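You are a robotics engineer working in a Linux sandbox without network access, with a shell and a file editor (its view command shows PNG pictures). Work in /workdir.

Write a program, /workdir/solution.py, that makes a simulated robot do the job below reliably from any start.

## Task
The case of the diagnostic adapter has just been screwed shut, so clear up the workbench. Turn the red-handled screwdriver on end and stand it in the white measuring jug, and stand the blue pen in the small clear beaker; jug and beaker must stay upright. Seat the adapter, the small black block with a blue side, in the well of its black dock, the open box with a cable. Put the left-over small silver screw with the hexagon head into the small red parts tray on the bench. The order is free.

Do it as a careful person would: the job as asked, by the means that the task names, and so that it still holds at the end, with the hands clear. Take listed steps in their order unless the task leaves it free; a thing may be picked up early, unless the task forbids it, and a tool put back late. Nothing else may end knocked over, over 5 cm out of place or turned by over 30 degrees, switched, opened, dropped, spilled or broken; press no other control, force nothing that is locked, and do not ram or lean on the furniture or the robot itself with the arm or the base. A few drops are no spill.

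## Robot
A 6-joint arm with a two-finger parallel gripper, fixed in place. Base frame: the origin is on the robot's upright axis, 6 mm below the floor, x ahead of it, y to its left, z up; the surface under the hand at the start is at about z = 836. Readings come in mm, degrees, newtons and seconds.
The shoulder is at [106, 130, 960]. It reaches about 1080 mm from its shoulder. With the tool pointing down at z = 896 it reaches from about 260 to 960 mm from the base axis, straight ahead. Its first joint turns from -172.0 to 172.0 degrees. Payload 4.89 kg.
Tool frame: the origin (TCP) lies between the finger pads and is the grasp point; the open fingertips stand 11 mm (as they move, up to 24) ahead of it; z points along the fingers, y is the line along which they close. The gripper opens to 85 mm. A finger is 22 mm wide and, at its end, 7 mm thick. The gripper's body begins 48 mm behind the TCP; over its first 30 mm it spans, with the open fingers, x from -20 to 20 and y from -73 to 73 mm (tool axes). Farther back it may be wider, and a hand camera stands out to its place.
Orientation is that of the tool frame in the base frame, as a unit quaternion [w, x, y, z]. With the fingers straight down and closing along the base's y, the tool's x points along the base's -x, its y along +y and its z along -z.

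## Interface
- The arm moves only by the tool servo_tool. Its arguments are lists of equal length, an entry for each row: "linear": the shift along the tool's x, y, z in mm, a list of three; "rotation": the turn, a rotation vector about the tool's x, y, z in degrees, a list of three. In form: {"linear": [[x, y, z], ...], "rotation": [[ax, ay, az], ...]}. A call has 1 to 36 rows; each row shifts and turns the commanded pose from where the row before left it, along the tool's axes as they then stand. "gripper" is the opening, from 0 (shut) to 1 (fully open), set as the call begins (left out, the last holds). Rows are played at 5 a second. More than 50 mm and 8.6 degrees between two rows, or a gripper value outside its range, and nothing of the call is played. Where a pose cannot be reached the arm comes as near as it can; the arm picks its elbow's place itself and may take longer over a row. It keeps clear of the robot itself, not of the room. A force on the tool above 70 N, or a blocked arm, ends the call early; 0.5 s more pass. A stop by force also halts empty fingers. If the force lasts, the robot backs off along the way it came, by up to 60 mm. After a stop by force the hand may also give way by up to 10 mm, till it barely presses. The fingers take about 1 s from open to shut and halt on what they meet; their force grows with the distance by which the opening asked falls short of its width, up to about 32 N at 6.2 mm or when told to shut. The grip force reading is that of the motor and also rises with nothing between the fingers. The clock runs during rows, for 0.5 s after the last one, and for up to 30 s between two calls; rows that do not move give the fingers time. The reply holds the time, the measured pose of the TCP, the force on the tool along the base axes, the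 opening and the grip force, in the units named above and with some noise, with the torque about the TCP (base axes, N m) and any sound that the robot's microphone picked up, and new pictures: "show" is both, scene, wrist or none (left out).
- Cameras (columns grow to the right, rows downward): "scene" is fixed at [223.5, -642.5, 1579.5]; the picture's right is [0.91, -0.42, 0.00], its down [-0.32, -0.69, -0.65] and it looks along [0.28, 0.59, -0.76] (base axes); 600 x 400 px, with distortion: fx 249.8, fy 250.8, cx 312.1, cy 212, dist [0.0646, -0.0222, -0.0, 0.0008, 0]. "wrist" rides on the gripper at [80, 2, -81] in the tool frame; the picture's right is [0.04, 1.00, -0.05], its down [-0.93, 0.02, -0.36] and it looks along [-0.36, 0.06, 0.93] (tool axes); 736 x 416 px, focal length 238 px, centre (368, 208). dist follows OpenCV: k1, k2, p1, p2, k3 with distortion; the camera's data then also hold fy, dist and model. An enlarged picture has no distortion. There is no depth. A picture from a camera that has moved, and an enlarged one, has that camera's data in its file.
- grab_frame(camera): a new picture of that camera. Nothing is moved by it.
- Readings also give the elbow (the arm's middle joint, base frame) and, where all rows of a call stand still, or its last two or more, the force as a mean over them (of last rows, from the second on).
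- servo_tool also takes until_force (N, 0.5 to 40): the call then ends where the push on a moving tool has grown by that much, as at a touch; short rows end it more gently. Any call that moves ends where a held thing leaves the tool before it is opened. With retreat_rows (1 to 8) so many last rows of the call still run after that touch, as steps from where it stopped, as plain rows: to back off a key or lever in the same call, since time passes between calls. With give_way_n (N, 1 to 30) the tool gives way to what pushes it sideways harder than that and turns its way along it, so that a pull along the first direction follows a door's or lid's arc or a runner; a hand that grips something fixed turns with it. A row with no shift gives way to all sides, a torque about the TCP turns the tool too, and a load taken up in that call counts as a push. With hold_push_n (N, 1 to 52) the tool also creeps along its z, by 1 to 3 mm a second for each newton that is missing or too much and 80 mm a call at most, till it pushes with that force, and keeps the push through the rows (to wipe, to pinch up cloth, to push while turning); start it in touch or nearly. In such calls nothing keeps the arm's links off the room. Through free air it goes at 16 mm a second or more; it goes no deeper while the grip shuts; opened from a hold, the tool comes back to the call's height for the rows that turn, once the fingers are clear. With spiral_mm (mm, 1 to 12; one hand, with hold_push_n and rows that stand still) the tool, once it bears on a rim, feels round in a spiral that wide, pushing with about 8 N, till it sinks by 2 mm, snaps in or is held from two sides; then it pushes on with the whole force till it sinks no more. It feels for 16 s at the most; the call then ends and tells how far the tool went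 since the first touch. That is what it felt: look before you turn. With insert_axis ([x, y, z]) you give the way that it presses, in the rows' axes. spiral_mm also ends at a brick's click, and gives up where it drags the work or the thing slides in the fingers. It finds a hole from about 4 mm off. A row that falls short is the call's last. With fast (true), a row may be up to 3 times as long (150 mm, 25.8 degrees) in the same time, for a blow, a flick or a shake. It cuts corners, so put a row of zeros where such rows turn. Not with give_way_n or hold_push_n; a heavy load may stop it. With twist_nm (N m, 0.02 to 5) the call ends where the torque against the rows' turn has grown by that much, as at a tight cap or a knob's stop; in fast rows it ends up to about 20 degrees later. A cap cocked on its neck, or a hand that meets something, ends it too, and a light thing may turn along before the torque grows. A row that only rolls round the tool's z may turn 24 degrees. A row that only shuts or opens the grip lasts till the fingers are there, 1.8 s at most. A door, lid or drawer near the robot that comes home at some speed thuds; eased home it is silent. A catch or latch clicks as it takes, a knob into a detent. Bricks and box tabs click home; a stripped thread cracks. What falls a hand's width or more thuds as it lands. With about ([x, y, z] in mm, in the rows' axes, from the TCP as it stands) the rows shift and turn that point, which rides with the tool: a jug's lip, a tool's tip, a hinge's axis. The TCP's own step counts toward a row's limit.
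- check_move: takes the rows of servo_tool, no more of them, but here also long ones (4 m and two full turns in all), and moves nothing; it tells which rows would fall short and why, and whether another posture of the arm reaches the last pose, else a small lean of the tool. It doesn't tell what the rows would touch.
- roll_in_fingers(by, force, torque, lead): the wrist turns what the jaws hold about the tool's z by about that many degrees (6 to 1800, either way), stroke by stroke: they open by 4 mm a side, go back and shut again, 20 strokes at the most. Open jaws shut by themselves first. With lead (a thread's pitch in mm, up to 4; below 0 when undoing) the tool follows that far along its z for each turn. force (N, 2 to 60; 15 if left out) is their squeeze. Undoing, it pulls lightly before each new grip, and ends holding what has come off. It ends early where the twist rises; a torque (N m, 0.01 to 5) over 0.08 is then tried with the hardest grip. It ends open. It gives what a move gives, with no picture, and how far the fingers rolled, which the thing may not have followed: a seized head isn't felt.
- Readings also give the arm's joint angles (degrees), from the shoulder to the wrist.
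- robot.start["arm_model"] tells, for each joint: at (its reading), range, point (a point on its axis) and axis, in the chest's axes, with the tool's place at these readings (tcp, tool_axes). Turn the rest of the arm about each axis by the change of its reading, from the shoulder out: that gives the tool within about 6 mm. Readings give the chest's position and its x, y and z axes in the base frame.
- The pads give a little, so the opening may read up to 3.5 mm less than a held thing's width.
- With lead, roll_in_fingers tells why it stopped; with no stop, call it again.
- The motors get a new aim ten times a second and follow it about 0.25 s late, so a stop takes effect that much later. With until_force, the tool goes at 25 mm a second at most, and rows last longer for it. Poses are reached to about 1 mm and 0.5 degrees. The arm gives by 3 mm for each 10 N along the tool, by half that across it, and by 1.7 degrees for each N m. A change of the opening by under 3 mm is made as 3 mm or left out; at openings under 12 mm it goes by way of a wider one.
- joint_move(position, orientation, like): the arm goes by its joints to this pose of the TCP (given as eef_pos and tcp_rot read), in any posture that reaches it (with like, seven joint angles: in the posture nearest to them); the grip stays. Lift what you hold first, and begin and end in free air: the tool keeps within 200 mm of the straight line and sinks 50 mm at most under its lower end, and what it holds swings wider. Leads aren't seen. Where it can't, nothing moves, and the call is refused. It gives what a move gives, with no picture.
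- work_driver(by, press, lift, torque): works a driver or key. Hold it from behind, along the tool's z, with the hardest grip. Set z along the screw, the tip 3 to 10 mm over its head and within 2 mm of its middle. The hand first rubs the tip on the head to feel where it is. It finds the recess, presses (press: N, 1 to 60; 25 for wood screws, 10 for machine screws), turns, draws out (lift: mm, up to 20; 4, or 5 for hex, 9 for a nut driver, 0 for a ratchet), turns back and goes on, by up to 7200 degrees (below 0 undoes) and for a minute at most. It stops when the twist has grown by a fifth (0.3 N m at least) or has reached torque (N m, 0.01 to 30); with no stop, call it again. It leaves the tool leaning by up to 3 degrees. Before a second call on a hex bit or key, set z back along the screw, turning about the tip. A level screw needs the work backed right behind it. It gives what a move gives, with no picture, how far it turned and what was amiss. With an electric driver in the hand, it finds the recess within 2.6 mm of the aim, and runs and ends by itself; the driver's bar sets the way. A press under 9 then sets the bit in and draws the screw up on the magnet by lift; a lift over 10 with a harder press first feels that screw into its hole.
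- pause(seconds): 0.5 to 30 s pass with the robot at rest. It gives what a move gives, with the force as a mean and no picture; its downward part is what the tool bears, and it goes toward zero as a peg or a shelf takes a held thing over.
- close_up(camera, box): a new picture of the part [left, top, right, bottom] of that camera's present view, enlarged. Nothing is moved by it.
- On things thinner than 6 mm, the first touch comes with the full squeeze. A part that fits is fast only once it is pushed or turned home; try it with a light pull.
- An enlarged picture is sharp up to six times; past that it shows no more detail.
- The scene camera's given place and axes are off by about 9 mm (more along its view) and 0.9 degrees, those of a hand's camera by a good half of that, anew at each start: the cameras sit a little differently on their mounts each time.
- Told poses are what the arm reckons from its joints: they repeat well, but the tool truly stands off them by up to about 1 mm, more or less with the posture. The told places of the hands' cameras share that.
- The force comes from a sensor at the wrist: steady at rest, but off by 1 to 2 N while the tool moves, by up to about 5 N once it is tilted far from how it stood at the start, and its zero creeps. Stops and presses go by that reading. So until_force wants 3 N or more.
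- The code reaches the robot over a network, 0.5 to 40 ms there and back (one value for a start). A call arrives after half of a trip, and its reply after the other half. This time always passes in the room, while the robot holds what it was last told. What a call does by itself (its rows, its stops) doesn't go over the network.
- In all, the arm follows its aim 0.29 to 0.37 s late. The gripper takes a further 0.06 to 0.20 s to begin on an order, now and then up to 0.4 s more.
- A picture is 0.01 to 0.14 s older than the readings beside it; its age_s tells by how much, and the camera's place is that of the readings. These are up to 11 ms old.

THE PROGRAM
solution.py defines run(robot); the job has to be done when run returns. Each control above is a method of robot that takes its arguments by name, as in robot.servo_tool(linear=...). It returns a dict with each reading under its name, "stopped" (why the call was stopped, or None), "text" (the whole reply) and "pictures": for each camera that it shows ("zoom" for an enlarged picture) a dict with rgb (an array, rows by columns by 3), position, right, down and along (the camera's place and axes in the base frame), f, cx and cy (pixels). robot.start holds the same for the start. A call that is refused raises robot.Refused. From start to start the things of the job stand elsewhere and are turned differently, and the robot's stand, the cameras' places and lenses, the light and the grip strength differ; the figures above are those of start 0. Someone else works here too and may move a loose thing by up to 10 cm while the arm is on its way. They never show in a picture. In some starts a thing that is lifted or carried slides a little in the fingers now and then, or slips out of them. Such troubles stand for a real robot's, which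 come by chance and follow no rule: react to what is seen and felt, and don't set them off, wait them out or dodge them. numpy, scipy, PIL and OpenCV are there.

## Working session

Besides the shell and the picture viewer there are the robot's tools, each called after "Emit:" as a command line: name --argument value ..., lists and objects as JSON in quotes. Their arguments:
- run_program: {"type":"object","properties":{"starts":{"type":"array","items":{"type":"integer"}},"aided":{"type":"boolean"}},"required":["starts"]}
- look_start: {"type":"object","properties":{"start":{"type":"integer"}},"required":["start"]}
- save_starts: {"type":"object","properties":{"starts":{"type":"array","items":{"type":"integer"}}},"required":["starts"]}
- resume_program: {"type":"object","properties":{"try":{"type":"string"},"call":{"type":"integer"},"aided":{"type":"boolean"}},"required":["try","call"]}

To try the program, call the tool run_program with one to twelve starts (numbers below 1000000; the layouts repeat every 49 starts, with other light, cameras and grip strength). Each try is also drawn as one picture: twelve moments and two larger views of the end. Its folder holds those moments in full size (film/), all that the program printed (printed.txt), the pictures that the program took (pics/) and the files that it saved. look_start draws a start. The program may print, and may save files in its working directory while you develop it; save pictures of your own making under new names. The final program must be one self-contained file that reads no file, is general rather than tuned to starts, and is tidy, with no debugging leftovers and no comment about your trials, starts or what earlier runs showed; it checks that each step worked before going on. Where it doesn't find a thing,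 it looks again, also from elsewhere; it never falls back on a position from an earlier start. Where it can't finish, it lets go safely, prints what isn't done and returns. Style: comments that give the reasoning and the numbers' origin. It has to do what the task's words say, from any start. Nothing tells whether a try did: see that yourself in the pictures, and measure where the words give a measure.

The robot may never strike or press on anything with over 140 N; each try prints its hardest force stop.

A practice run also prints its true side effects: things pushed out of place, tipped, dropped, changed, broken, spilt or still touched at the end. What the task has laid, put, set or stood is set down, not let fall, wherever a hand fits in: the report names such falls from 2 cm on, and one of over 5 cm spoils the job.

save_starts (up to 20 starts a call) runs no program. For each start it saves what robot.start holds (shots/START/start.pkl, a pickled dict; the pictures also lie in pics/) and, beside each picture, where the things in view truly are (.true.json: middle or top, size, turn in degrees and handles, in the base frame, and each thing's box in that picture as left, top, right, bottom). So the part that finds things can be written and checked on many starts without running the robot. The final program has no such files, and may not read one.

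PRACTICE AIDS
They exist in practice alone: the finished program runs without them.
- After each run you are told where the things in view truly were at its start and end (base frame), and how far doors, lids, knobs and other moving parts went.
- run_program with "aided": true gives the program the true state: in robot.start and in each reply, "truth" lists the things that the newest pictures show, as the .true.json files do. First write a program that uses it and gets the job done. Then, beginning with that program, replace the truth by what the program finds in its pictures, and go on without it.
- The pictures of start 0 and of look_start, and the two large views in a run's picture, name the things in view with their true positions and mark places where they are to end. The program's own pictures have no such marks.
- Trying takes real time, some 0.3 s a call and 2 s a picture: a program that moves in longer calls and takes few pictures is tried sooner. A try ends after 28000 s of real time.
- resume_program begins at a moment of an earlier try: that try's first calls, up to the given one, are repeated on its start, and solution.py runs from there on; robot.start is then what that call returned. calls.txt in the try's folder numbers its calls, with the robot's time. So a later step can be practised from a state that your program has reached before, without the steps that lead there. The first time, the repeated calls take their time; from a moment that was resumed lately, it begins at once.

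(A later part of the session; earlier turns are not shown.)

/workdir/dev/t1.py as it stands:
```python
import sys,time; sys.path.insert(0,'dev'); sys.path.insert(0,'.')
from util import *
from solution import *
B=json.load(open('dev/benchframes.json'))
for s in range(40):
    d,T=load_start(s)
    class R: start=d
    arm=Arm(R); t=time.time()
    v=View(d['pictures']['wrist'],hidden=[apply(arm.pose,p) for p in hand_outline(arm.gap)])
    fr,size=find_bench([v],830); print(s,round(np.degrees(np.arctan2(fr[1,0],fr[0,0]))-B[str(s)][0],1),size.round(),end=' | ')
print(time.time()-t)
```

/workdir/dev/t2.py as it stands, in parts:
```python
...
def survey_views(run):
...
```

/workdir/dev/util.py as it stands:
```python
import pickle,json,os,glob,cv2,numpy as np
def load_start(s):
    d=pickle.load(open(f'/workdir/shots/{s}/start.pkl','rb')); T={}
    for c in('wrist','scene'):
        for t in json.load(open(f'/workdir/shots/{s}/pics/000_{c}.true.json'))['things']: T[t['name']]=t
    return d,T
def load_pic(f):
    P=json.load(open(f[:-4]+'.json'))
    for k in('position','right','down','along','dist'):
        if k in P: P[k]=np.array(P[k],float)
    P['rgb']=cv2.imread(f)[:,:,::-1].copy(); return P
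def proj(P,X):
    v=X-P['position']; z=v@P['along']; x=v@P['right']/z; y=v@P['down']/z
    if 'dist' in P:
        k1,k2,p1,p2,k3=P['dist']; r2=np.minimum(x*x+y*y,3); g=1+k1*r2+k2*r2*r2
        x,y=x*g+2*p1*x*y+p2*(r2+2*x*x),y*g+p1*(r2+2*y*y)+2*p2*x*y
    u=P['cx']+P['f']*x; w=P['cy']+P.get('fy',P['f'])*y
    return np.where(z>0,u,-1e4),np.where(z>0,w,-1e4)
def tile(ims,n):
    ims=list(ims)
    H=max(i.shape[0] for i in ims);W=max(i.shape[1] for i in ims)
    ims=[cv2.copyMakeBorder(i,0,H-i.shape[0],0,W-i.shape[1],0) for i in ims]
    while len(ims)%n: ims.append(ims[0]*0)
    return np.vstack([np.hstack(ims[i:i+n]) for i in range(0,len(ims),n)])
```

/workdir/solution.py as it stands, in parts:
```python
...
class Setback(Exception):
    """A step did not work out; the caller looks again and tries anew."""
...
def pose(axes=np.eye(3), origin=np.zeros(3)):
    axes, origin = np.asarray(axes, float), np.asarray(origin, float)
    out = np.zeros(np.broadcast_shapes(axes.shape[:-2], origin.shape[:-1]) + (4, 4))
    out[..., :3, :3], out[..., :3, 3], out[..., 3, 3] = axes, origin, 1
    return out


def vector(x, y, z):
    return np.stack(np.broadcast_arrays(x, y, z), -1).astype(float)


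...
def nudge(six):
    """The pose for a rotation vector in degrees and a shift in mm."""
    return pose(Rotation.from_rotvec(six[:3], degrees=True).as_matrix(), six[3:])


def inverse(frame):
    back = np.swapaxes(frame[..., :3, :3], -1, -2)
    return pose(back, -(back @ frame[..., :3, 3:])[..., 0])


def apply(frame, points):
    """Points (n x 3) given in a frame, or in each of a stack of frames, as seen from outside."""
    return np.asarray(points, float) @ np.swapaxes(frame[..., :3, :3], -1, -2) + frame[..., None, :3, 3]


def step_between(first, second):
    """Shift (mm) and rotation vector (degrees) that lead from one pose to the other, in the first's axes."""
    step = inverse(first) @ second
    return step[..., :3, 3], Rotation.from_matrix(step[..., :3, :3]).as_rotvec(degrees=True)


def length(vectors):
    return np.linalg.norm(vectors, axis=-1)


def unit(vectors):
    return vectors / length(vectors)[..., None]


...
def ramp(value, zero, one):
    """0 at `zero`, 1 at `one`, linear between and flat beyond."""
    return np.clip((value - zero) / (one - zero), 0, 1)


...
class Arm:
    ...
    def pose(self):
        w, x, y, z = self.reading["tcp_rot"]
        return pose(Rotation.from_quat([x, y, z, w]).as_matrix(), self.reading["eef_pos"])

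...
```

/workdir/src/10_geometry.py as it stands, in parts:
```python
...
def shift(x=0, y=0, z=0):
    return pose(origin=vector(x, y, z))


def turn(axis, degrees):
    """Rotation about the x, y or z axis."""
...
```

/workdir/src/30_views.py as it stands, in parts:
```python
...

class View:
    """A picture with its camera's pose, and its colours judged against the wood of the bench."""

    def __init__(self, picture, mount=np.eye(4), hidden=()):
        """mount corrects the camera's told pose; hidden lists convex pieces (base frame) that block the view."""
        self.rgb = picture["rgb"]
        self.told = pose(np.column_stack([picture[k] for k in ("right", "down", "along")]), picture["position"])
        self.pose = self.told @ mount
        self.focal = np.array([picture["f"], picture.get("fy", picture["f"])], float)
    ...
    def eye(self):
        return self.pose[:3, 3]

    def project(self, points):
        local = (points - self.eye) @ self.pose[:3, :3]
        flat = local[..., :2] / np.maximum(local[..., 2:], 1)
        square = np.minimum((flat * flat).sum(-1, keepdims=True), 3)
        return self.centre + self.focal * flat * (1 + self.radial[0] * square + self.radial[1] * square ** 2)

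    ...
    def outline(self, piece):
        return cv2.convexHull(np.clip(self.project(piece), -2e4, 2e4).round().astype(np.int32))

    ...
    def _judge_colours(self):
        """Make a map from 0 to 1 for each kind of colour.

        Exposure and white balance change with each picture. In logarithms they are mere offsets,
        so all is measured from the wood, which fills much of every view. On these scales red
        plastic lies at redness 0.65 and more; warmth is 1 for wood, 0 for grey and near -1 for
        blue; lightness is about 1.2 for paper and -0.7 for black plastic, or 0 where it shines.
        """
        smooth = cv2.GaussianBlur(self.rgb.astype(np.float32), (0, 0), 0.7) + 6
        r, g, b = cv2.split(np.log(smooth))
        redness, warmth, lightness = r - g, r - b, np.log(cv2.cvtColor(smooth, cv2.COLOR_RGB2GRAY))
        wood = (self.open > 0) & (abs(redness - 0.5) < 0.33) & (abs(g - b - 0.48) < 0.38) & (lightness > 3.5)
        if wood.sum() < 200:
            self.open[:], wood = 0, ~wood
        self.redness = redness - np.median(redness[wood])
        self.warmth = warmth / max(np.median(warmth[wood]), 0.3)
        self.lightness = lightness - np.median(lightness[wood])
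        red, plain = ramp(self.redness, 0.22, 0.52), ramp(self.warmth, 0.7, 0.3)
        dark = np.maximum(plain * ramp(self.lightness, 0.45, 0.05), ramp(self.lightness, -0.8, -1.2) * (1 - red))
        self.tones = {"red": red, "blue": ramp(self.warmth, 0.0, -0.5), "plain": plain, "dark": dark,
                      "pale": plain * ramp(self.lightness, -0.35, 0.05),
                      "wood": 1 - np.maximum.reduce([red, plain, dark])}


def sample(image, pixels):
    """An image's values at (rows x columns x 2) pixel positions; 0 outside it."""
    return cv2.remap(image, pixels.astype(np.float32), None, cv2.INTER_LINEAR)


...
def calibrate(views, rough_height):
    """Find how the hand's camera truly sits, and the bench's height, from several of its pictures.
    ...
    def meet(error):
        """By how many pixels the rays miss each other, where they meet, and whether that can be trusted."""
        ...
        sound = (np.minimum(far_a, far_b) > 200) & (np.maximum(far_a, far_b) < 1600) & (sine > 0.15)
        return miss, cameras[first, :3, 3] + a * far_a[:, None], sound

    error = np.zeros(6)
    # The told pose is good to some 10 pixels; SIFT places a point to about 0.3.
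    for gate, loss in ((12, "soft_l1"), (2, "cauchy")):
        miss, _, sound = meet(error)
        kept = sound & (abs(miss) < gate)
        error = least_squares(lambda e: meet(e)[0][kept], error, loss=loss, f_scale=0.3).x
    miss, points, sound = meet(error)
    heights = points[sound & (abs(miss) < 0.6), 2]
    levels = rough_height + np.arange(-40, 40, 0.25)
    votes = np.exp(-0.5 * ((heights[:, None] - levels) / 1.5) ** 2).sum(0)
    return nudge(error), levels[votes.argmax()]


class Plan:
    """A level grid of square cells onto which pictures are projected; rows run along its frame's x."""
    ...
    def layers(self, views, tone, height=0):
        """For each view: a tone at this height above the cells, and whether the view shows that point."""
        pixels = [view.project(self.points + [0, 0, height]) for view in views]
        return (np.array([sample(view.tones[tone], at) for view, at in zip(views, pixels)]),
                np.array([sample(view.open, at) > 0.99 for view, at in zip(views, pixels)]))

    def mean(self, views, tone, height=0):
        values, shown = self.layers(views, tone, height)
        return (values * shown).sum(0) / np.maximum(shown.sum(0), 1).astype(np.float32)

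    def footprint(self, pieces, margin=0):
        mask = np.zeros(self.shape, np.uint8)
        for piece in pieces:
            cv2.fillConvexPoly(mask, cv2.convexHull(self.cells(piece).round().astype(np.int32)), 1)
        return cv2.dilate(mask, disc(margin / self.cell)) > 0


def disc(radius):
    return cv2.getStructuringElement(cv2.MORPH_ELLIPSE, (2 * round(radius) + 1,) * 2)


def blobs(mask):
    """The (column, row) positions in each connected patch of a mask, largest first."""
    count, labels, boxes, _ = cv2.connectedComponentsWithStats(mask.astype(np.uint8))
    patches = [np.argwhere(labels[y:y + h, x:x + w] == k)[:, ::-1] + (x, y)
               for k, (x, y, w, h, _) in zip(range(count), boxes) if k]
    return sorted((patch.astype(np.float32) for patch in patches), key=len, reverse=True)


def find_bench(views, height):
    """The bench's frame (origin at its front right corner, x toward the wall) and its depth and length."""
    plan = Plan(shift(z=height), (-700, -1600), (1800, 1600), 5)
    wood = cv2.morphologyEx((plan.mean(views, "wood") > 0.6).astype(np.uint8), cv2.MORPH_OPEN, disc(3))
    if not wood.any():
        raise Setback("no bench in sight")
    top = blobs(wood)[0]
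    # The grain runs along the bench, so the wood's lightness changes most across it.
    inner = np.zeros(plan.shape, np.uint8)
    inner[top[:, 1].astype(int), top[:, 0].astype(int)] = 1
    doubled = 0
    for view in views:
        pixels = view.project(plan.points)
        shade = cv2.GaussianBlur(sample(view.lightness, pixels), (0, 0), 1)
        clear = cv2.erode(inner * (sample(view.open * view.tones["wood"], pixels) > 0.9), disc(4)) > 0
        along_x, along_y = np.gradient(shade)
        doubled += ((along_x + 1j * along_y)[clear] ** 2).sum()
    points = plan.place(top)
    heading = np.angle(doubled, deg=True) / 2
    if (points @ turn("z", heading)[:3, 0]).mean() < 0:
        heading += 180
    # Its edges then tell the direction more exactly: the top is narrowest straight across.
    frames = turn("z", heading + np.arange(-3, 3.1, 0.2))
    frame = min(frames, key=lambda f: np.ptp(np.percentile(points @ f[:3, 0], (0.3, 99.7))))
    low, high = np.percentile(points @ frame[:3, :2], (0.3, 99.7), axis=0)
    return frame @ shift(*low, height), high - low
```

View /tmp/a.png

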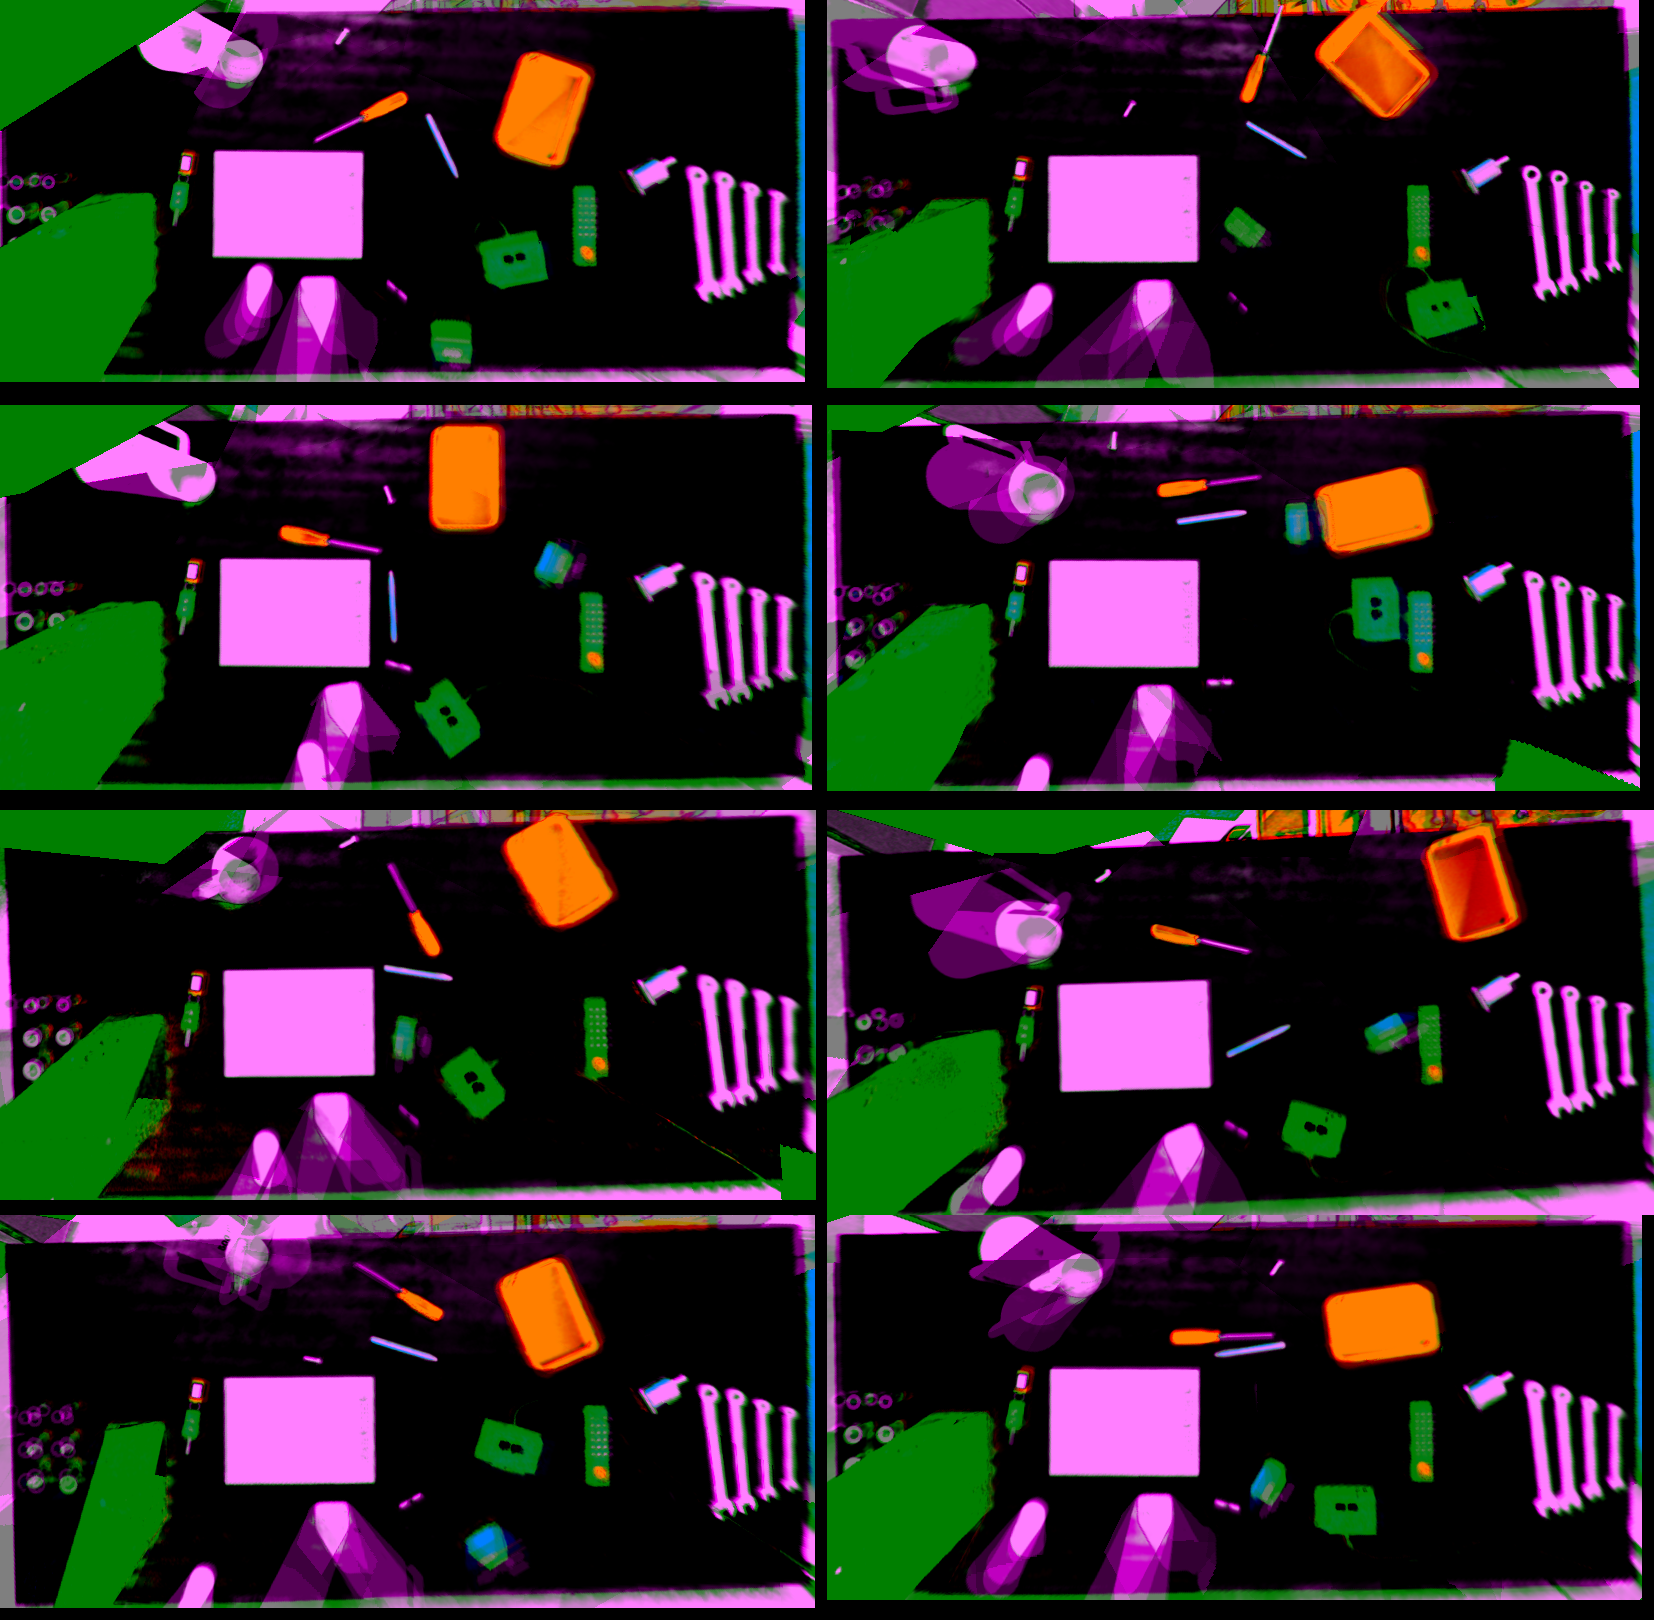

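View /tmp/b.png

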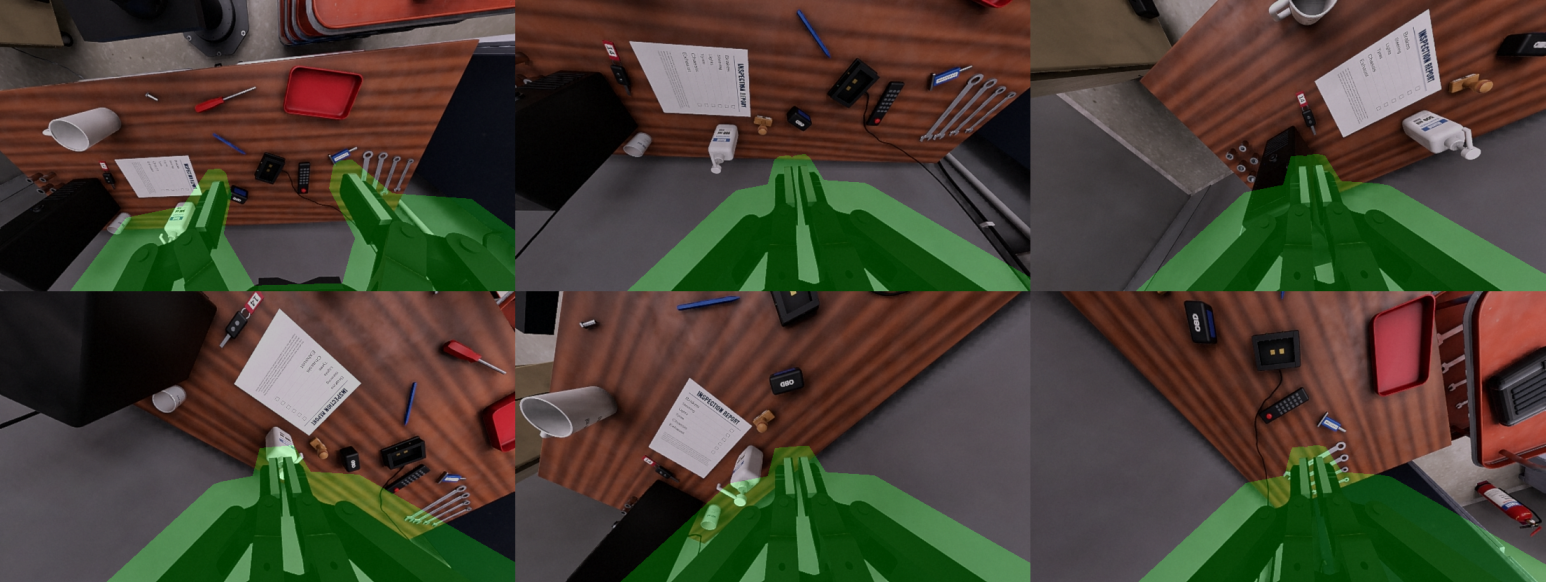

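```bash
cd /workdir; cat > dev/t3.py <<'E'
import sys; sys.path.insert(0,'dev')
from t2 import *
d,T=load_start(0)
fs=sorted(glob.glob('runs/003_start0/pics/*wrist.png'))
class R: start=d
views=[View(load_pic(f)) for f in fs]
for v in views: v.open[235:]=0
mount,z=calibrate(views,830); print(z)
ims=[]
def orth(f,n,dz,sx,sy,cell):
    v=View(load_pic('runs/003_start0/pics/'+f+'_zoom.png'),mount); t=T[n]
    plan=Plan(shift(*t['centre'][:2],z+dz)@turn('z',t['yaw']-90),(-sy,-sx),(sy,sx),cell)
    im=(255*(sample(v.rgb,v.project(plan.points))[:,:,::-1]/255.)**.7).astype(np.uint8)
    for x in range(-100,101,10):
        c=int((x+sx)/cell); cv2.line(im,(c,0),(c,10 if x%50 else 20),(255,255,255),1)
        c=int((x+sy)/cell); cv2.line(im,(0,c),(10 if x%50 else 20,c),(255,255,255),1)
    return im
a=tile([orth('002','screwdriver',12,110,20,.2),orth('004','pen',4.5,110,12,.2)],1)
b=tile([orth('011','adapter dock',9,70,55,.25),orth('009','diagnostic adapter',50,55,55,.25)],2)
cv2.imwrite('/tmp/a.png',np.vstack([a,b[:,:1100]]))
for s in(32,2):
    arm,views,z,T,log=survey_views('runs/006_start%d'%s)
    c=np.array([736,-489,z+66.]) if s==32 else np.array([812,-486,z+66.])
    for v in views[1:5]:
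        for X in (c,c-[0,0,48]):
            p=v.project(X).round().astype(int)
            if (p>3).all() and (p<v.size-3).all(): print([round(float(np.median(m[p[1]-2:p[1]+3,p[0]-2:p[0]+3])),2) for m in(v.redness,v.warmth,v.lightness)],end=' ')
        k=(v.tones['wood']*v.open)>.9; print('wood',np.percentile(v.redness[k],(1,99)),np.percentile(v.warmth[k],(1,99)),np.percentile(v.lightness[k],(1,99)))
E
python3 dev/t3.py
```

```text
815.5
[-0.27, 0.75, 0.58] [-0.16, 1.0, 0.26] wood [-0.16  0.23] [0.68 1.47] [-0.74  0.45]
[-0.24, 0.8, 0.55] [-0.08, 1.2, -0.06] wood [-0.14  0.17] [0.68 1.45] [-0.74  0.38]
[-0.41, 0.17, -0.22] [-0.39, 0.18, -0.2] wood [-0.15  0.24] [0.67 1.73] [-0.8   0.42]
[-0.47, 0.11, 0.44] [-0.11, 1.06, 0.08] wood [-0.15  0.16] [0.68 1.42] [-0.7  0.4]
[-0.15, 0.93, 0.73] [-0.03, 1.3, 0.25] wood [-0.1   0.14] [0.68 1.38] [-0.72  0.37]
[-0.14, 0.97, 0.69] [0.01, 1.48, 0.06] wood [-0.1   0.13] [0.67 1.4 ] [-0.71  0.35]
[-0.25, 0.06, -2.23] [-0.34, -0.04, -2.23] wood [-0.1   0.21] [0.67 1.73] [-0.78  0.4 ]
[-0.4, -0.03, 0.58] [-0.39, -0.02, 0.57] wood [-0.1   0.13] [0.68 1.39] [-0.69  0.39]
```

View /tmp/a.png

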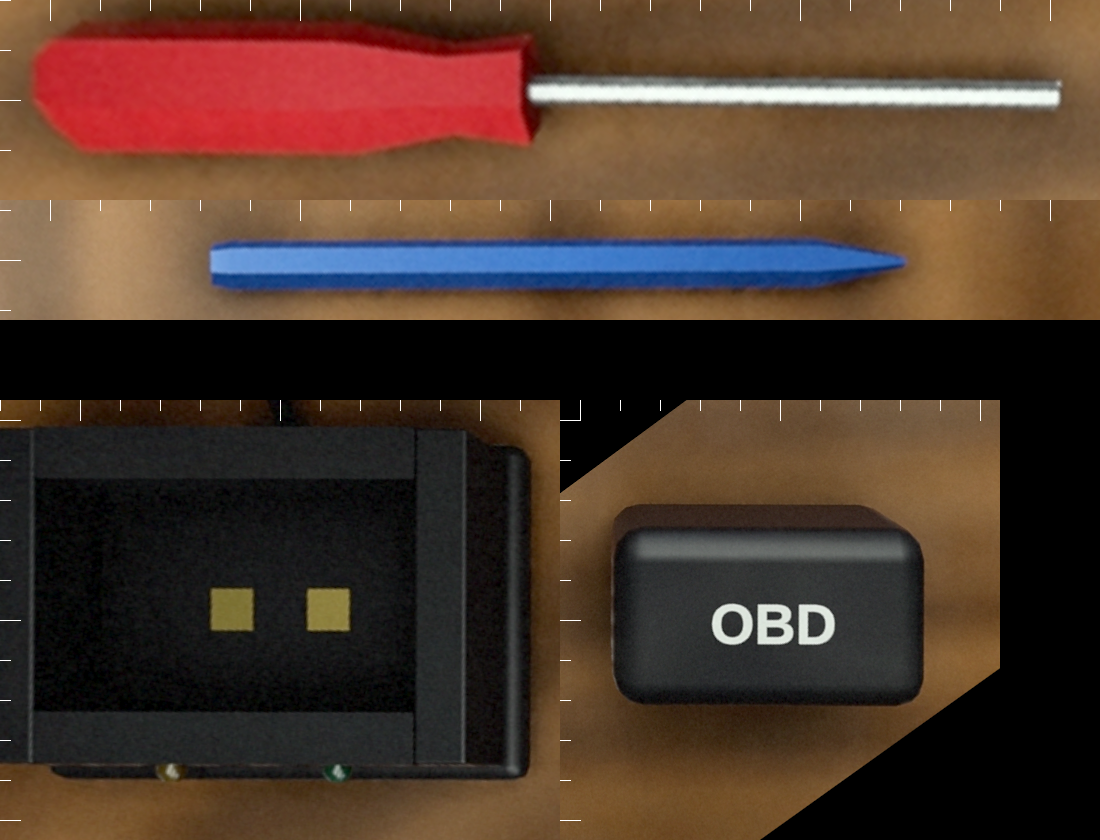

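```bash
cd /workdir; python3 - <<'E'
s=open('src/30_views.py').read()
a=s.index('def find_bench')
s=s[:a]+'''def find_bench(views, height):
    """The bench's frame (origin at its front right corner, x toward the wall) and its depth and length."""
    plan = Plan(shift(z=height), (-700, -1600), (1800, 1600), 4)
    wood = cv2.morphologyEx((plan.mean(views, "wood") > 0.6).astype(np.uint8), cv2.MORPH_OPEN, disc(4))
    rims, _ = cv2.findContours(wood, cv2.RETR_EXTERNAL, cv2.CHAIN_APPROX_NONE)
    if not rims:
        raise Setback("no bench in sight")
    rim = max(rims, key=cv2.contourArea)[:, 0]
    shown = cv2.erode(plan.layers(views, "wood")[1].any(0).astype(np.uint8), disc(3))
    edges = plan.place(rim[shown[rim[:, 1], rim[:, 0]] > 0])

    def straightness(frame):
        """Seen straight across the bench, the points of its long edges pile up at two distances."""
        return (np.histogram(edges @ frame[:3, 0], np.arange(-2500, 2500, 5))[0] ** 2).sum()

    frame = max(turn("z", np.arange(-80, 80, 0.2)), key=straightness)
    top = cv2.drawContours(np.zeros_like(wood), [rim], 0, 1, cv2.FILLED)
    low, high = np.percentile(plan.points[top > 0] @ frame[:3, :2], (0.3, 99.7), axis=0)
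    return frame @ shift(*low, height), high - low


'''
s=s.replace('''        error = least_squares(lambda e: meet(e)[0][kept], error, loss=loss, f_scale=0.3).x''','''        error = least_squares(lambda e: np.r_[meet(e)[0][kept], 0.3 * e / MOUNT_ERROR], error,
                              loss=loss, f_scale=0.3).x''')
s=s.replace('''class View:''','''# How far the hand's camera is said to sit off its told pose: degrees about, and mm along, its axes.
MOUNT_ERROR = np.array([0.5, 0.5, 0.5, 5, 5, 5])


class View:''')
s=s.replace('''        self.tones = {"red": red, "blue": ramp(self.warmth, 0.0, -0.5), "plain": plain, "dark": dark,
                      "pale": plain * ramp(self.lightness, -0.35, 0.05),
''','''        self.tones = {"red": red, "blue": ramp(self.warmth, 0.0, -0.5), "plain": plain, "dark": dark,
                      "black": ramp(self.lightness, -0.4, -0.9) * dark,
                      "pale": plain * ramp(self.lightness, -0.35, 0.05),
                      "milky": ramp(self.warmth, 0.85, 0.35) * ramp(self.lightness, -0.35, 0.05),
                      "tan": (1 - plain) * ramp(self.lightness - self.redness, 0.35, 0.7),
''')
open('src/30_views.py','w').write(s)
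E
cat > src/40_things.py <<'E'
# --------------------------------------------------------------------------- the things

def block(size, rounding=0, middle=(0, 0, 0)):
    """Corner points of a box with rounded edges."""
    corners = np.array(list(itertools.product((-1, 1), repeat=3)))
    bulges = unit(np.array(list(itertools.product((0, 1), repeat=3))[1:], float)) if rounding else np.zeros((1, 3))
    return (corners[:, None] * (np.array(size) / 2 - rounding + rounding * bulges)).reshape(-1, 3) + middle


def turned_part(*profile, sides=24):
    """Points of a body that is round about z, from (z, radius) pairs."""
    angles = np.arange(sides) * 2 * np.pi / sides
    return np.vstack([vector(radius * np.cos(angles), radius * np.sin(angles), z) for z, radius in profile])


def rod_part(*profile):
    """The same, round about x."""
    return turned_part(*profile, sides=12)[:, ::-1]


@dataclass(eq=False)
class Kind:
    """A thing's shape: convex parts (tone, points) about its middle, x along it and z up as it rests.

    The first part is the one searched for. A part with no tone is only something to keep clear of.
    """
    name: str
    parts: list
    symmetry: int  # it looks the same after so many degrees; 0 if it is round

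    @property
    def pieces(self):
        return [points for _, points in self.parts]

    @property
    def points(self):
        return np.vstack(self.pieces)

    @property
    def rest(self):
        """The height of its middle above what it rests on."""
        return -self.points[:, 2].min()


# Sizes in mm, as measured on the things. Rods have their point at +x.
SCREWDRIVER = Kind("screwdriver", [("red", rod_part((-100, 6.5), (-91, 12), (-38, 12), (-4, 11))),
                                   ("pale", rod_part((0, 3), (100, 3)))], 360)
PEN = Kind("pen", [("blue", rod_part((-69, 4.5), (53, 4.5), (69, 0.8)))], 360)
SCREW = Kind("screw", [("pale", rod_part((-17.5, 4), (17.5, 4))), ("pale", rod_part((-17.5, 6.5), (-12, 6.5)))], 360)
ADAPTER = Kind("adapter", [("dark", block((80, 46, 50), 7))], 180)
DOCK = Kind("dock", [("dark", np.vstack([block((112, 78, 32)), block((120, 85, 9), 3, (0, 0, -11.5))]))], 180)
TRAY = Kind("tray", [("red", (turned_part((-15, 12), (15, 18), sides=12) + block((164, 94, 0))[::2, None])
                      .reshape(-1, 3))], 180)
JUG = Kind("jug", [("plain", turned_part((-62.5, 41), (62.5, 47))), (None, block((46, 14, 90), 0, (67, 0, 5)))], 0)
BEAKER = Kind("beaker", [("milky", turned_part((-37.5, 25), (37.5, 29)))], 0)
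COMPUTER = Kind("computer", [("black", block((200, 115, 320)))], 180)
BOTTLE = Kind("pump bottle", [("pale", block((75, 60, 140), 12, (0, 0, -28))),
                              (None, turned_part((42, 36), (98, 42)))], 180)
STAMP = Kind("stamp", [("tan", turned_part((14, 8), (20, 13), (26, 14), (32, 13), (39, 6))),
                       (None, turned_part((-39, 31), (-12, 31)))], 0)

# The floors of jug, beaker and tray lie at most this far above the bench; the well's lies at 9.
VESSEL_FLOOR, WELL_FLOOR = 7.0, 9.0
WELL = np.array([88.0, 54.0])

# Small motions (rotation vector, shift) of a thing on the bench, in the base axes,
# and of a thing between the pads, in the tool's.
ON_BENCH = np.eye(6)[[3, 4, 2]]
BETWEEN_PADS = np.eye(6)[[3, 5, 1]]


def outline_points(view, piece, count):
    """Points spread evenly round the outline of a convex piece, and the outward normals there in the picture."""
    pixels = view.project(piece)
    ring = cv2.convexHull(pixels.astype(np.float32), returnPoints=False)[:, 0]
    after = np.roll(ring, -1)
    spans = length(piece[after] - piece[ring])
    marks = (np.arange(count) + 0.5) / count * spans.sum()
    edge = np.searchsorted(np.cumsum(spans), marks)
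    share = (1 + (marks - np.cumsum(spans)[edge]) / spans[edge])[:, None]
    along = unit(pixels[after[edge]] - pixels[ring[edge]] + 1e-9)
    return piece[ring[edge]] * (1 - share) + piece[after[edge]] * share, along[:, ::-1] * (1, -1)


def crossings(kind, place, views, offsets):
    """Run across a thing's expected outlines, at offsets in mm outward.

    Gives for each view and part: the view, the outline's points and normals where it is in
    sight, the pixels to a mm there, the tones met, and how many points there are in all.
    """
    for view, (tone, points) in itertools.product(views, kind.parts):
        piece = apply(place, points)
        if tone is None or ((piece - view.eye) @ view.pose[:3, 2]).min() < 10:
            continue
        count = 90 if points is kind.parts[0][1] else 40
        rim, normals = outline_points(view, piece, count)
        scale = view.focal[0] / ((rim - view.eye) @ view.pose[:3, 2])
        pixels = view.project(rim)[:, None] + (normals * scale[:, None])[:, None] * offsets[:, None]
        shown = sample(view.open, pixels).min(1) > 0.99
        if shown.any():
            yield view, rim[shown], normals[shown], scale[shown], sample(view.tones[tone], pixels[shown]), count


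def agreement(kind, place, views):
    """From 0 to 1: how much of the outline has the thing's tone inside and not outside.

    Where the background has that tone as well, nothing can be told; that earns a little.
    """
    earned, share = [], 0
    for *_, tones, count in crossings(kind, place, views, np.array([-4, -3, -2, 3, 4.5])):
        inside, outside = tones[:, :3].max(1), tones[:, 3:].min(1)
        earned.append(inside * (1 - 0.7 * outside))
        share += len(tones) / count
    return float(np.concatenate(earned).mean() * ramp(share, 0.1, 0.4)) if earned else 0.0


def fit(kind, place, views, motions=ON_BENCH, axes=np.eye(3), reaches=(10, 7, 5, 3, 3, 2), stiffness=0.05):
    """Move a thing's pose by the allowed motions (given in `axes`) till its outline lies on the edges seen."""
    def moved(amounts):
        pivot = pose(axes, place[:3, 3])
        return pivot @ nudge(amounts @ motions) @ inverse(pivot)

    for reach in reaches:
        offsets = np.linspace(-1.5 * reach, 1.5 * reach, 37)
        trials = [moved(amounts) for amounts in 0.1 * np.eye(len(motions))]
        rows = []
        for view, rim, normals, scale, tones, _ in crossings(kind, place, views, offsets):
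            # The edge is where the tone drops most from the 6 samples inside to the 6 outside.
            sums = np.cumsum(np.pad(tones, ((0, 0), (1, 0))), 1)
            drops = (sums[:, 6:-7] - sums[:, :-13] - sums[:, 13:] + sums[:, 7:-6]) / 6
            drops *= 1 - 0.15 * (offsets[6:-6] / reach) ** 2
            pixels = view.project(rim)
            slopes = [((view.project(apply(trial, rim)) - pixels) * normals).sum(1) / scale / 0.1 for trial in trials]
            rows.append(np.column_stack([*slopes, offsets[6:-6][drops.argmax(1)], ramp(drops.max(1), 0.08, 0.5)]))
        if not rows:
            break
        rows = np.vstack(rows)
        slopes, misses, strengths = rows[:, :-2], rows[:, -2], rows[:, -1]
        amounts = np.zeros(len(motions))
        for _ in range(4):
            weights = strengths / (1 + ((misses - slopes @ amounts) / (0.4 * reach)) ** 2)
            amounts = np.linalg.solve(slopes.T * weights @ slopes + stiffness * np.eye(len(motions)),
                                      slopes.T * weights @ misses)
        place = moved(amounts) @ place
    return place


def likely_places(kind, views, plan, count):
    """The poses on a plan where a patch of the thing's tone has the footprint of its first part."""
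    tone, points = kind.parts[0]
    low, high = points.min(0), points.max(0)
    # Only on the footprint do the views show the tone both near the part's foot and near its top.
    shares = (0.5,) if high[2] - low[2] < 28 else (0.15, 0.5, 0.85)
    solid = np.min([plan.mean(views, tone, kind.rest + low[2] + share * (high[2] - low[2])) for share in shares], 0)
    middle = (low + high) / 2 * (1, 1, 0)
    half = plan.cell * (np.ceil((length(high - low) / 2 + 12) / plan.cell) + 0.01)
    stencil = Plan(np.eye(4), (-half, -half), (half, half), plan.cell)
    # Step by the angle at which the ends move by half the part's width.
    headings = np.arange(0, 180, min(15, 57 * (high - low)[1] / (high - low)[0]) if kind.symmetry else 180)
    best, best_heading = np.full(plan.shape, -1, np.float32), np.zeros(plan.shape)
    for heading in headings:
        piece = [apply(turn("z", heading), points - middle)]
        inner = stencil.footprint(piece)
        ring = stencil.footprint(piece, 10) & ~inner
        match = cv2.filter2D(solid, -1, inner / inner.sum() - 0.8 * ring / ring.sum())
        best_heading[match > best], best = heading, np.maximum(best, match)
    for _ in range(count):
        _, match, _, cell = cv2.minMaxLoc(best)
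        if match < 0.12:
            return
        cv2.circle(best, cell, round(0.5 * (high - low)[0] / plan.cell), -1, cv2.FILLED)
        for flip in (0, 180) if kind.symmetry == 360 else (0,):
            yield (pose(plan.frame[:3, :3], plan.place(cell)) @ turn("z", best_heading[cell[::-1]] + flip)
                   @ shift(*-middle[:2], kind.rest))


def find_screw(views, plan):
    """The screw mirrors the wood, so it has no true outline: take the lone silver streak of its length."""
    silver = plan.mean(views, "pale", SCREW.rest)
    grey = np.maximum(plan.mean(views, "plain", SCREW.rest), plan.mean(views, "dark", SCREW.rest))
    # A sheen on the wood is grey too, but wide and faint.
    grey -= np.minimum(cv2.morphologyEx(grey, cv2.MORPH_OPEN, disc(10 / plan.cell)), 0.6)
    best = 0.0, None
    for patch in blobs(cv2.morphologyEx((grey > 0.3).astype(np.uint8), cv2.MORPH_CLOSE, disc(2 / plan.cell))):
        if not 60 < len(patch) * plan.cell ** 2 < 700:
            continue
        points = plan.place(patch)
        along = np.linalg.svd(points - points.mean(0), full_matrices=False)[2][0]
        axes = turn("z", np.degrees(np.arctan2(along[1], along[0])))
        local = apply(inverse(axes), points)
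        low, high = local.min(0), local.max(0)
        long, wide, _ = high - low + plan.cell
        bright = np.percentile(silver[patch[:, 1].astype(int), patch[:, 0].astype(int)], 75)
        score = ramp(abs(long - 35), 16, 5) * ramp(wide, 23, 16) * ramp(long / wide, 1.3, 1.9) * ramp(bright, 0, 0.7)
        if score > best[0]:
            # The head makes its end the heavier one.
            flip = 180 if local[:, 0].mean() > (low[0] + high[0]) / 2 else 0
            best = float(score), (axes @ shift((low[0] + high[0]) / 2, local[:, 1].mean(), low[2] + SCREW.rest)
                                  @ turn("z", flip))
    return best


def with_handle_found(place, views):
    """The jug's pose, turned so that x points to where the views show its handle."""
    poses = place @ turn("z", np.arange(0, 360, 5))
    handles = apply(poses, [(60, 0, 42), (72, 0, 42), (83, 0, 35), (82, 0, 20), (80, 0, 0), (76, 0, -20)])
    seen, total = np.zeros(len(poses)), np.full(len(poses), 2.0)
    for view in views:
        beside = cv2.fillConvexPoly(view.open.copy(), view.outline(apply(place, JUG.pieces[0] * (1.06, 1.06, 1))), 0)
        shown = sample(beside, view.project(handles))
        seen += (shown * sample(view.tones["pale"], view.project(handles))).sum(1)
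        total += shown.sum(1)
    return poses[np.argmax((seen + 1) / total)]


def find(kind, views, plan):
    """The agreement and pose of the best match for a thing on a plan."""
    if kind is SCREW:
        return find_screw(views, plan)
    places = [fit(kind, place, views) for place in likely_places(kind, views, plan, 4)]
    score, place = max([(agreement(kind, place, views), place) for place in places] + [(0.0, None)],
                       key=lambda match: match[0])
    return score, with_handle_found(place, views) if kind is JUG and place is not None else place


E
cat > dev/t4.py <<'E'
import sys; sys.path.insert(0,'dev')
from t2 import *
NAMES={'screwdriver':'screwdriver','pen':'pen','screw':'eight millimetre bolt','adapter':'diagnostic adapter','dock':'adapter dock','tray':'parts tray','jug':'measuring jug','beaker':'beaker','computer':'small computer','pump bottle':'sanitiser bottle','stamp':'rubber stamp'}
def true_pose(kind,T):
    t=T.get(NAMES[kind.name])
    if t is None: return None
    P=shift(*t['centre'])@turn('z',t['yaw'])
    if kind is JUG: P=P@shift(21.5)@turn('z',180)
    if kind is COMPUTER: P=P@turn('z',90)
    return P
def err(kind,P,T):
    Q=true_pose(kind,T)
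    if Q is None or P is None: return '?'
    m,s=step_between(Q,P); sym=kind.symmetry or 360
    return '%.0f,%.0f'%tuple(m[:2])+('|%.0f'%((s[2]+sym/2)%sym-sym/2) if kind.symmetry or kind is JUG else '')
if __name__=='__main__':
  for run in sorted(glob.glob(sys.argv[1])):
    arm,views,z,T,log=survey_views(run); t=time.time()
    fr,size=find_bench(views,z)
    plan=Plan(fr,(-30,-10),size+10,2); o=run[-2:]+' %s '%size.round()
    for k in(SCREWDRIVER,PEN,SCREW,ADAPTER,DOCK,TRAY,JUG,BEAKER,COMPUTER,BOTTLE,STAMP):
        sc,P=find(k,views,plan); e=err(k,P,T)
        if k in(COMPUTER,BOTTLE,STAMP) and P is not None: e+='@%.0f,%.0f'%tuple((inverse(fr)@P)[:2,3])
        o+='%s %.2f(%s) '%(k.name[-4:],sc,e)
    print(o,'%.1fs'%(time.time()-t))
E
python3 dev/t4.py 'runs/006*'; cat src/*.py > solution.py; python3 dev/t1.py
```

```text
12 [ 720. 1566.] iver 0.97(-3,1|-0) pen 0.96(3,1|-0) crew 0.86(-3,1|-3) pter 0.84(2,1|2) dock 0.82(-1,1|1) tray 0.94(1,-1|1) jug 0.82(-2,2|-47) aker 0.92(-2,-3) uter 0.44(-9,21|-14@446,245) ttle 0.81(-1,-1|3@555,610) tamp 0.54(2,-3@561,757)  5.5s
13 [ 721. 1577.] iver 0.95(-2,0|0) pen 0.97(2,-1|-0) crew 1.00(0,0|-1) pter 0.85(1,-1|2) dock 0.81(-2,0|-0) tray 0.90(1,-5|0) jug 0.77(0,2|-8) aker 0.95(0,1) uter 0.29(-216,1349|16@247,1591) ttle 0.87(0,-1|1@553,625) tamp 0.35(3,-1@578,782)  5.4s
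15 [ 729. 1581.] iver 0.88(-1,-1|2) pen 0.95(2,-1|-0) crew 0.82(-1,-1|2) pter 0.86(1,1|-2) dock 0.87(0,-1|-1) tray 0.92(-4,1|-0) jug 0.90(-1,-2|-16) aker 0.65(2,2) uter 0.37(65,-49|-5@524,189) ttle 0.89(-0,-1|3@559,658) tamp 0.76(0,-3@507,765)  5.8s
t2 [ 723. 1584.] iver 0.97(-1,-1|0) pen 0.98(2,-1|0) crew 0.67(-1,-1|3) pter 0.87(-0,1|-1) dock 0.85(-2,-1|0) tray 0.78(-0,-3|-0) jug 0.83(-0,-4|2) aker 0.66(3,-1) uter 0.23(7,1323|48@468,1563) ttle 0.85(-2,-0|-2@556,627) tamp 0.69(-1,-2@535,756)  5.6s
20 [ 723. 1588.] iver 0.93(-3,0|-0) pen 0.95(1,0|0) crew 0.57(-261,81|-83) pter 0.73(2,-0|-3) dock 0.71(3,-0|-1) tray 0.82(3,-3|1) jug 0.66(0,3|-4) aker 0.87(-2,-2) uter 0.33(-4,16|8@451,261) ttle 0.86(-0,-2|1@554,630) tamp 0.81(2,-2@580,775)  5.8s
23 [ 790. 1593.] iver 0.91(-0,-1|1) pen 0.94(3,-0|0) crew 0.71(578,370|-162) pter 0.74(2,1|-2) dock 0.76(-1,2|-1) tray 0.92(5,-2|0) jug 0.83(2,-3|5) aker 0.83(-4,0) uter 0.31(54,-0|0@577,250) ttle 0.83(0,-2|-3@665,665) tamp 0.54(2,-2@654,763)  6.2s
29 [ 756. 1584.] iver 0.94(-2,-1|-0) pen 0.97(1,0|0) crew 0.93(-1,1|-2) pter 0.83(-0,-1|2) dock 0.83(2,-0|-0) tray 0.91(-1,3|-0) jug 0.61(4,1|-1) aker 0.84(1,2) uter 0.69(4,3|1@495,250) ttle 0.83(-1,0|-2@591,632) tamp 0.57(-1,-2@573,796)  6.1s
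t3 [ 725. 1585.] iver 0.97(-0,-1|0) pen 0.97(-2,1|1) crew 0.96(-2,2|-5) pter 0.88(-1,3|2) dock 0.80(-2,2|1) tray 0.85(1,3|1) jug 0.80(1,4|-8) aker 0.91(-2,-2) uter 0.35(10,-49|5@463,191) ttle 0.87(-3,1|4@556,628) tamp 0.59(-2,-1@563,768)  5.9s
32 [ 723. 1577.] iver 0.93(-1,-0|0) pen 0.95(1,-0|-0) crew 0.81(-3,1|-0) pter 0.84(1,0|-0) dock 0.80(-0,-0|1) tray 0.92(-3,2|-1) jug 0.80(-1,1|-6) aker 0.85(-3,-3) uter 0.38(77,-72|-2@534,164) ttle 0.89(-0,-2|2@555,620) tamp 0.68(-2,-3@543,729)  5.7s
t7 [ 723. 1580.] iver 0.94(-2,-1|1) pen 0.96(3,-0|-0) crew 0.43(318,260|104) pter 0.82(-3,-0|2) dock 0.83(2,2|-0) tray 0.92(0,-3|-0) jug 0.74(0,3|-3) aker 0.93(1,-2) uter 0.36(-34,26|-90@423,266) ttle 0.89(-1,-0|-0@556,626) tamp 0.54(-0,-2@502,759)  5.8s
0 1.3 [ 721. 1241.] | 1 0.7 [ 718. 1425.] | 2 2.4 [ 716. 1233.] | 3 1.6 [ 712. 1307.] | 4 0.6 [ 720. 1246.] | 5 1.4 [ 690. 1507.] | 6 0.9 [747. 954.] | 7 1.7 [ 738. 1596.] | 8 0.7 [ 715. 1576.] | 9 1.2 [ 735. 1245.] | 10 1.2 [ 726. 1254.] | 11 1.3 [ 720. 1209.] | 12 1.0 [ 728. 1292.] | 13 2.0 [ 705. 1349.] | 14 0.8 [ 726. 1464.] | 15 0.3 [ 666. 1082.] | 16 0.9 [ 661. 1463.] | 17 1.3 [ 721. 1296.] | 18 0.7 [ 722. 1358.] | 19 1.4 [ 715. 1383.] | 20 0.3 [ 739. 1607.] | 21 0.7 [ 729. 1605.] | 22 1.6 [ 741. 1608.] | 23 0.9 [ 693. 1487.] | 24 -0.3 [ 695. 1083.] | 25 1.3 [ 709. 1060.] | 26 0.8 [ 726. 1272.] | 27 1.2 [ 712. 1250.] | 28 1.1 [ 727. 1507.] | 29 -0.5 [ 474. 1136.] | 30 0.7 [ 718. 1438.] | 31 1.4 [ 642. 1333.] | 32 0.4 [709. 939.] | 33 0.8 [ 718. 1202.] | 34 2.1 [ 695. 1185.] | 35 1.0 [ 713. 1090.] | 36 2.0 [ 690. 1065.] | 37 1.8 [ 687. 1275.] | 38 -0.1 [ 723. 1363.] | 39 0.0 [ 727. 1306.] | 0.10654091835021973
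```

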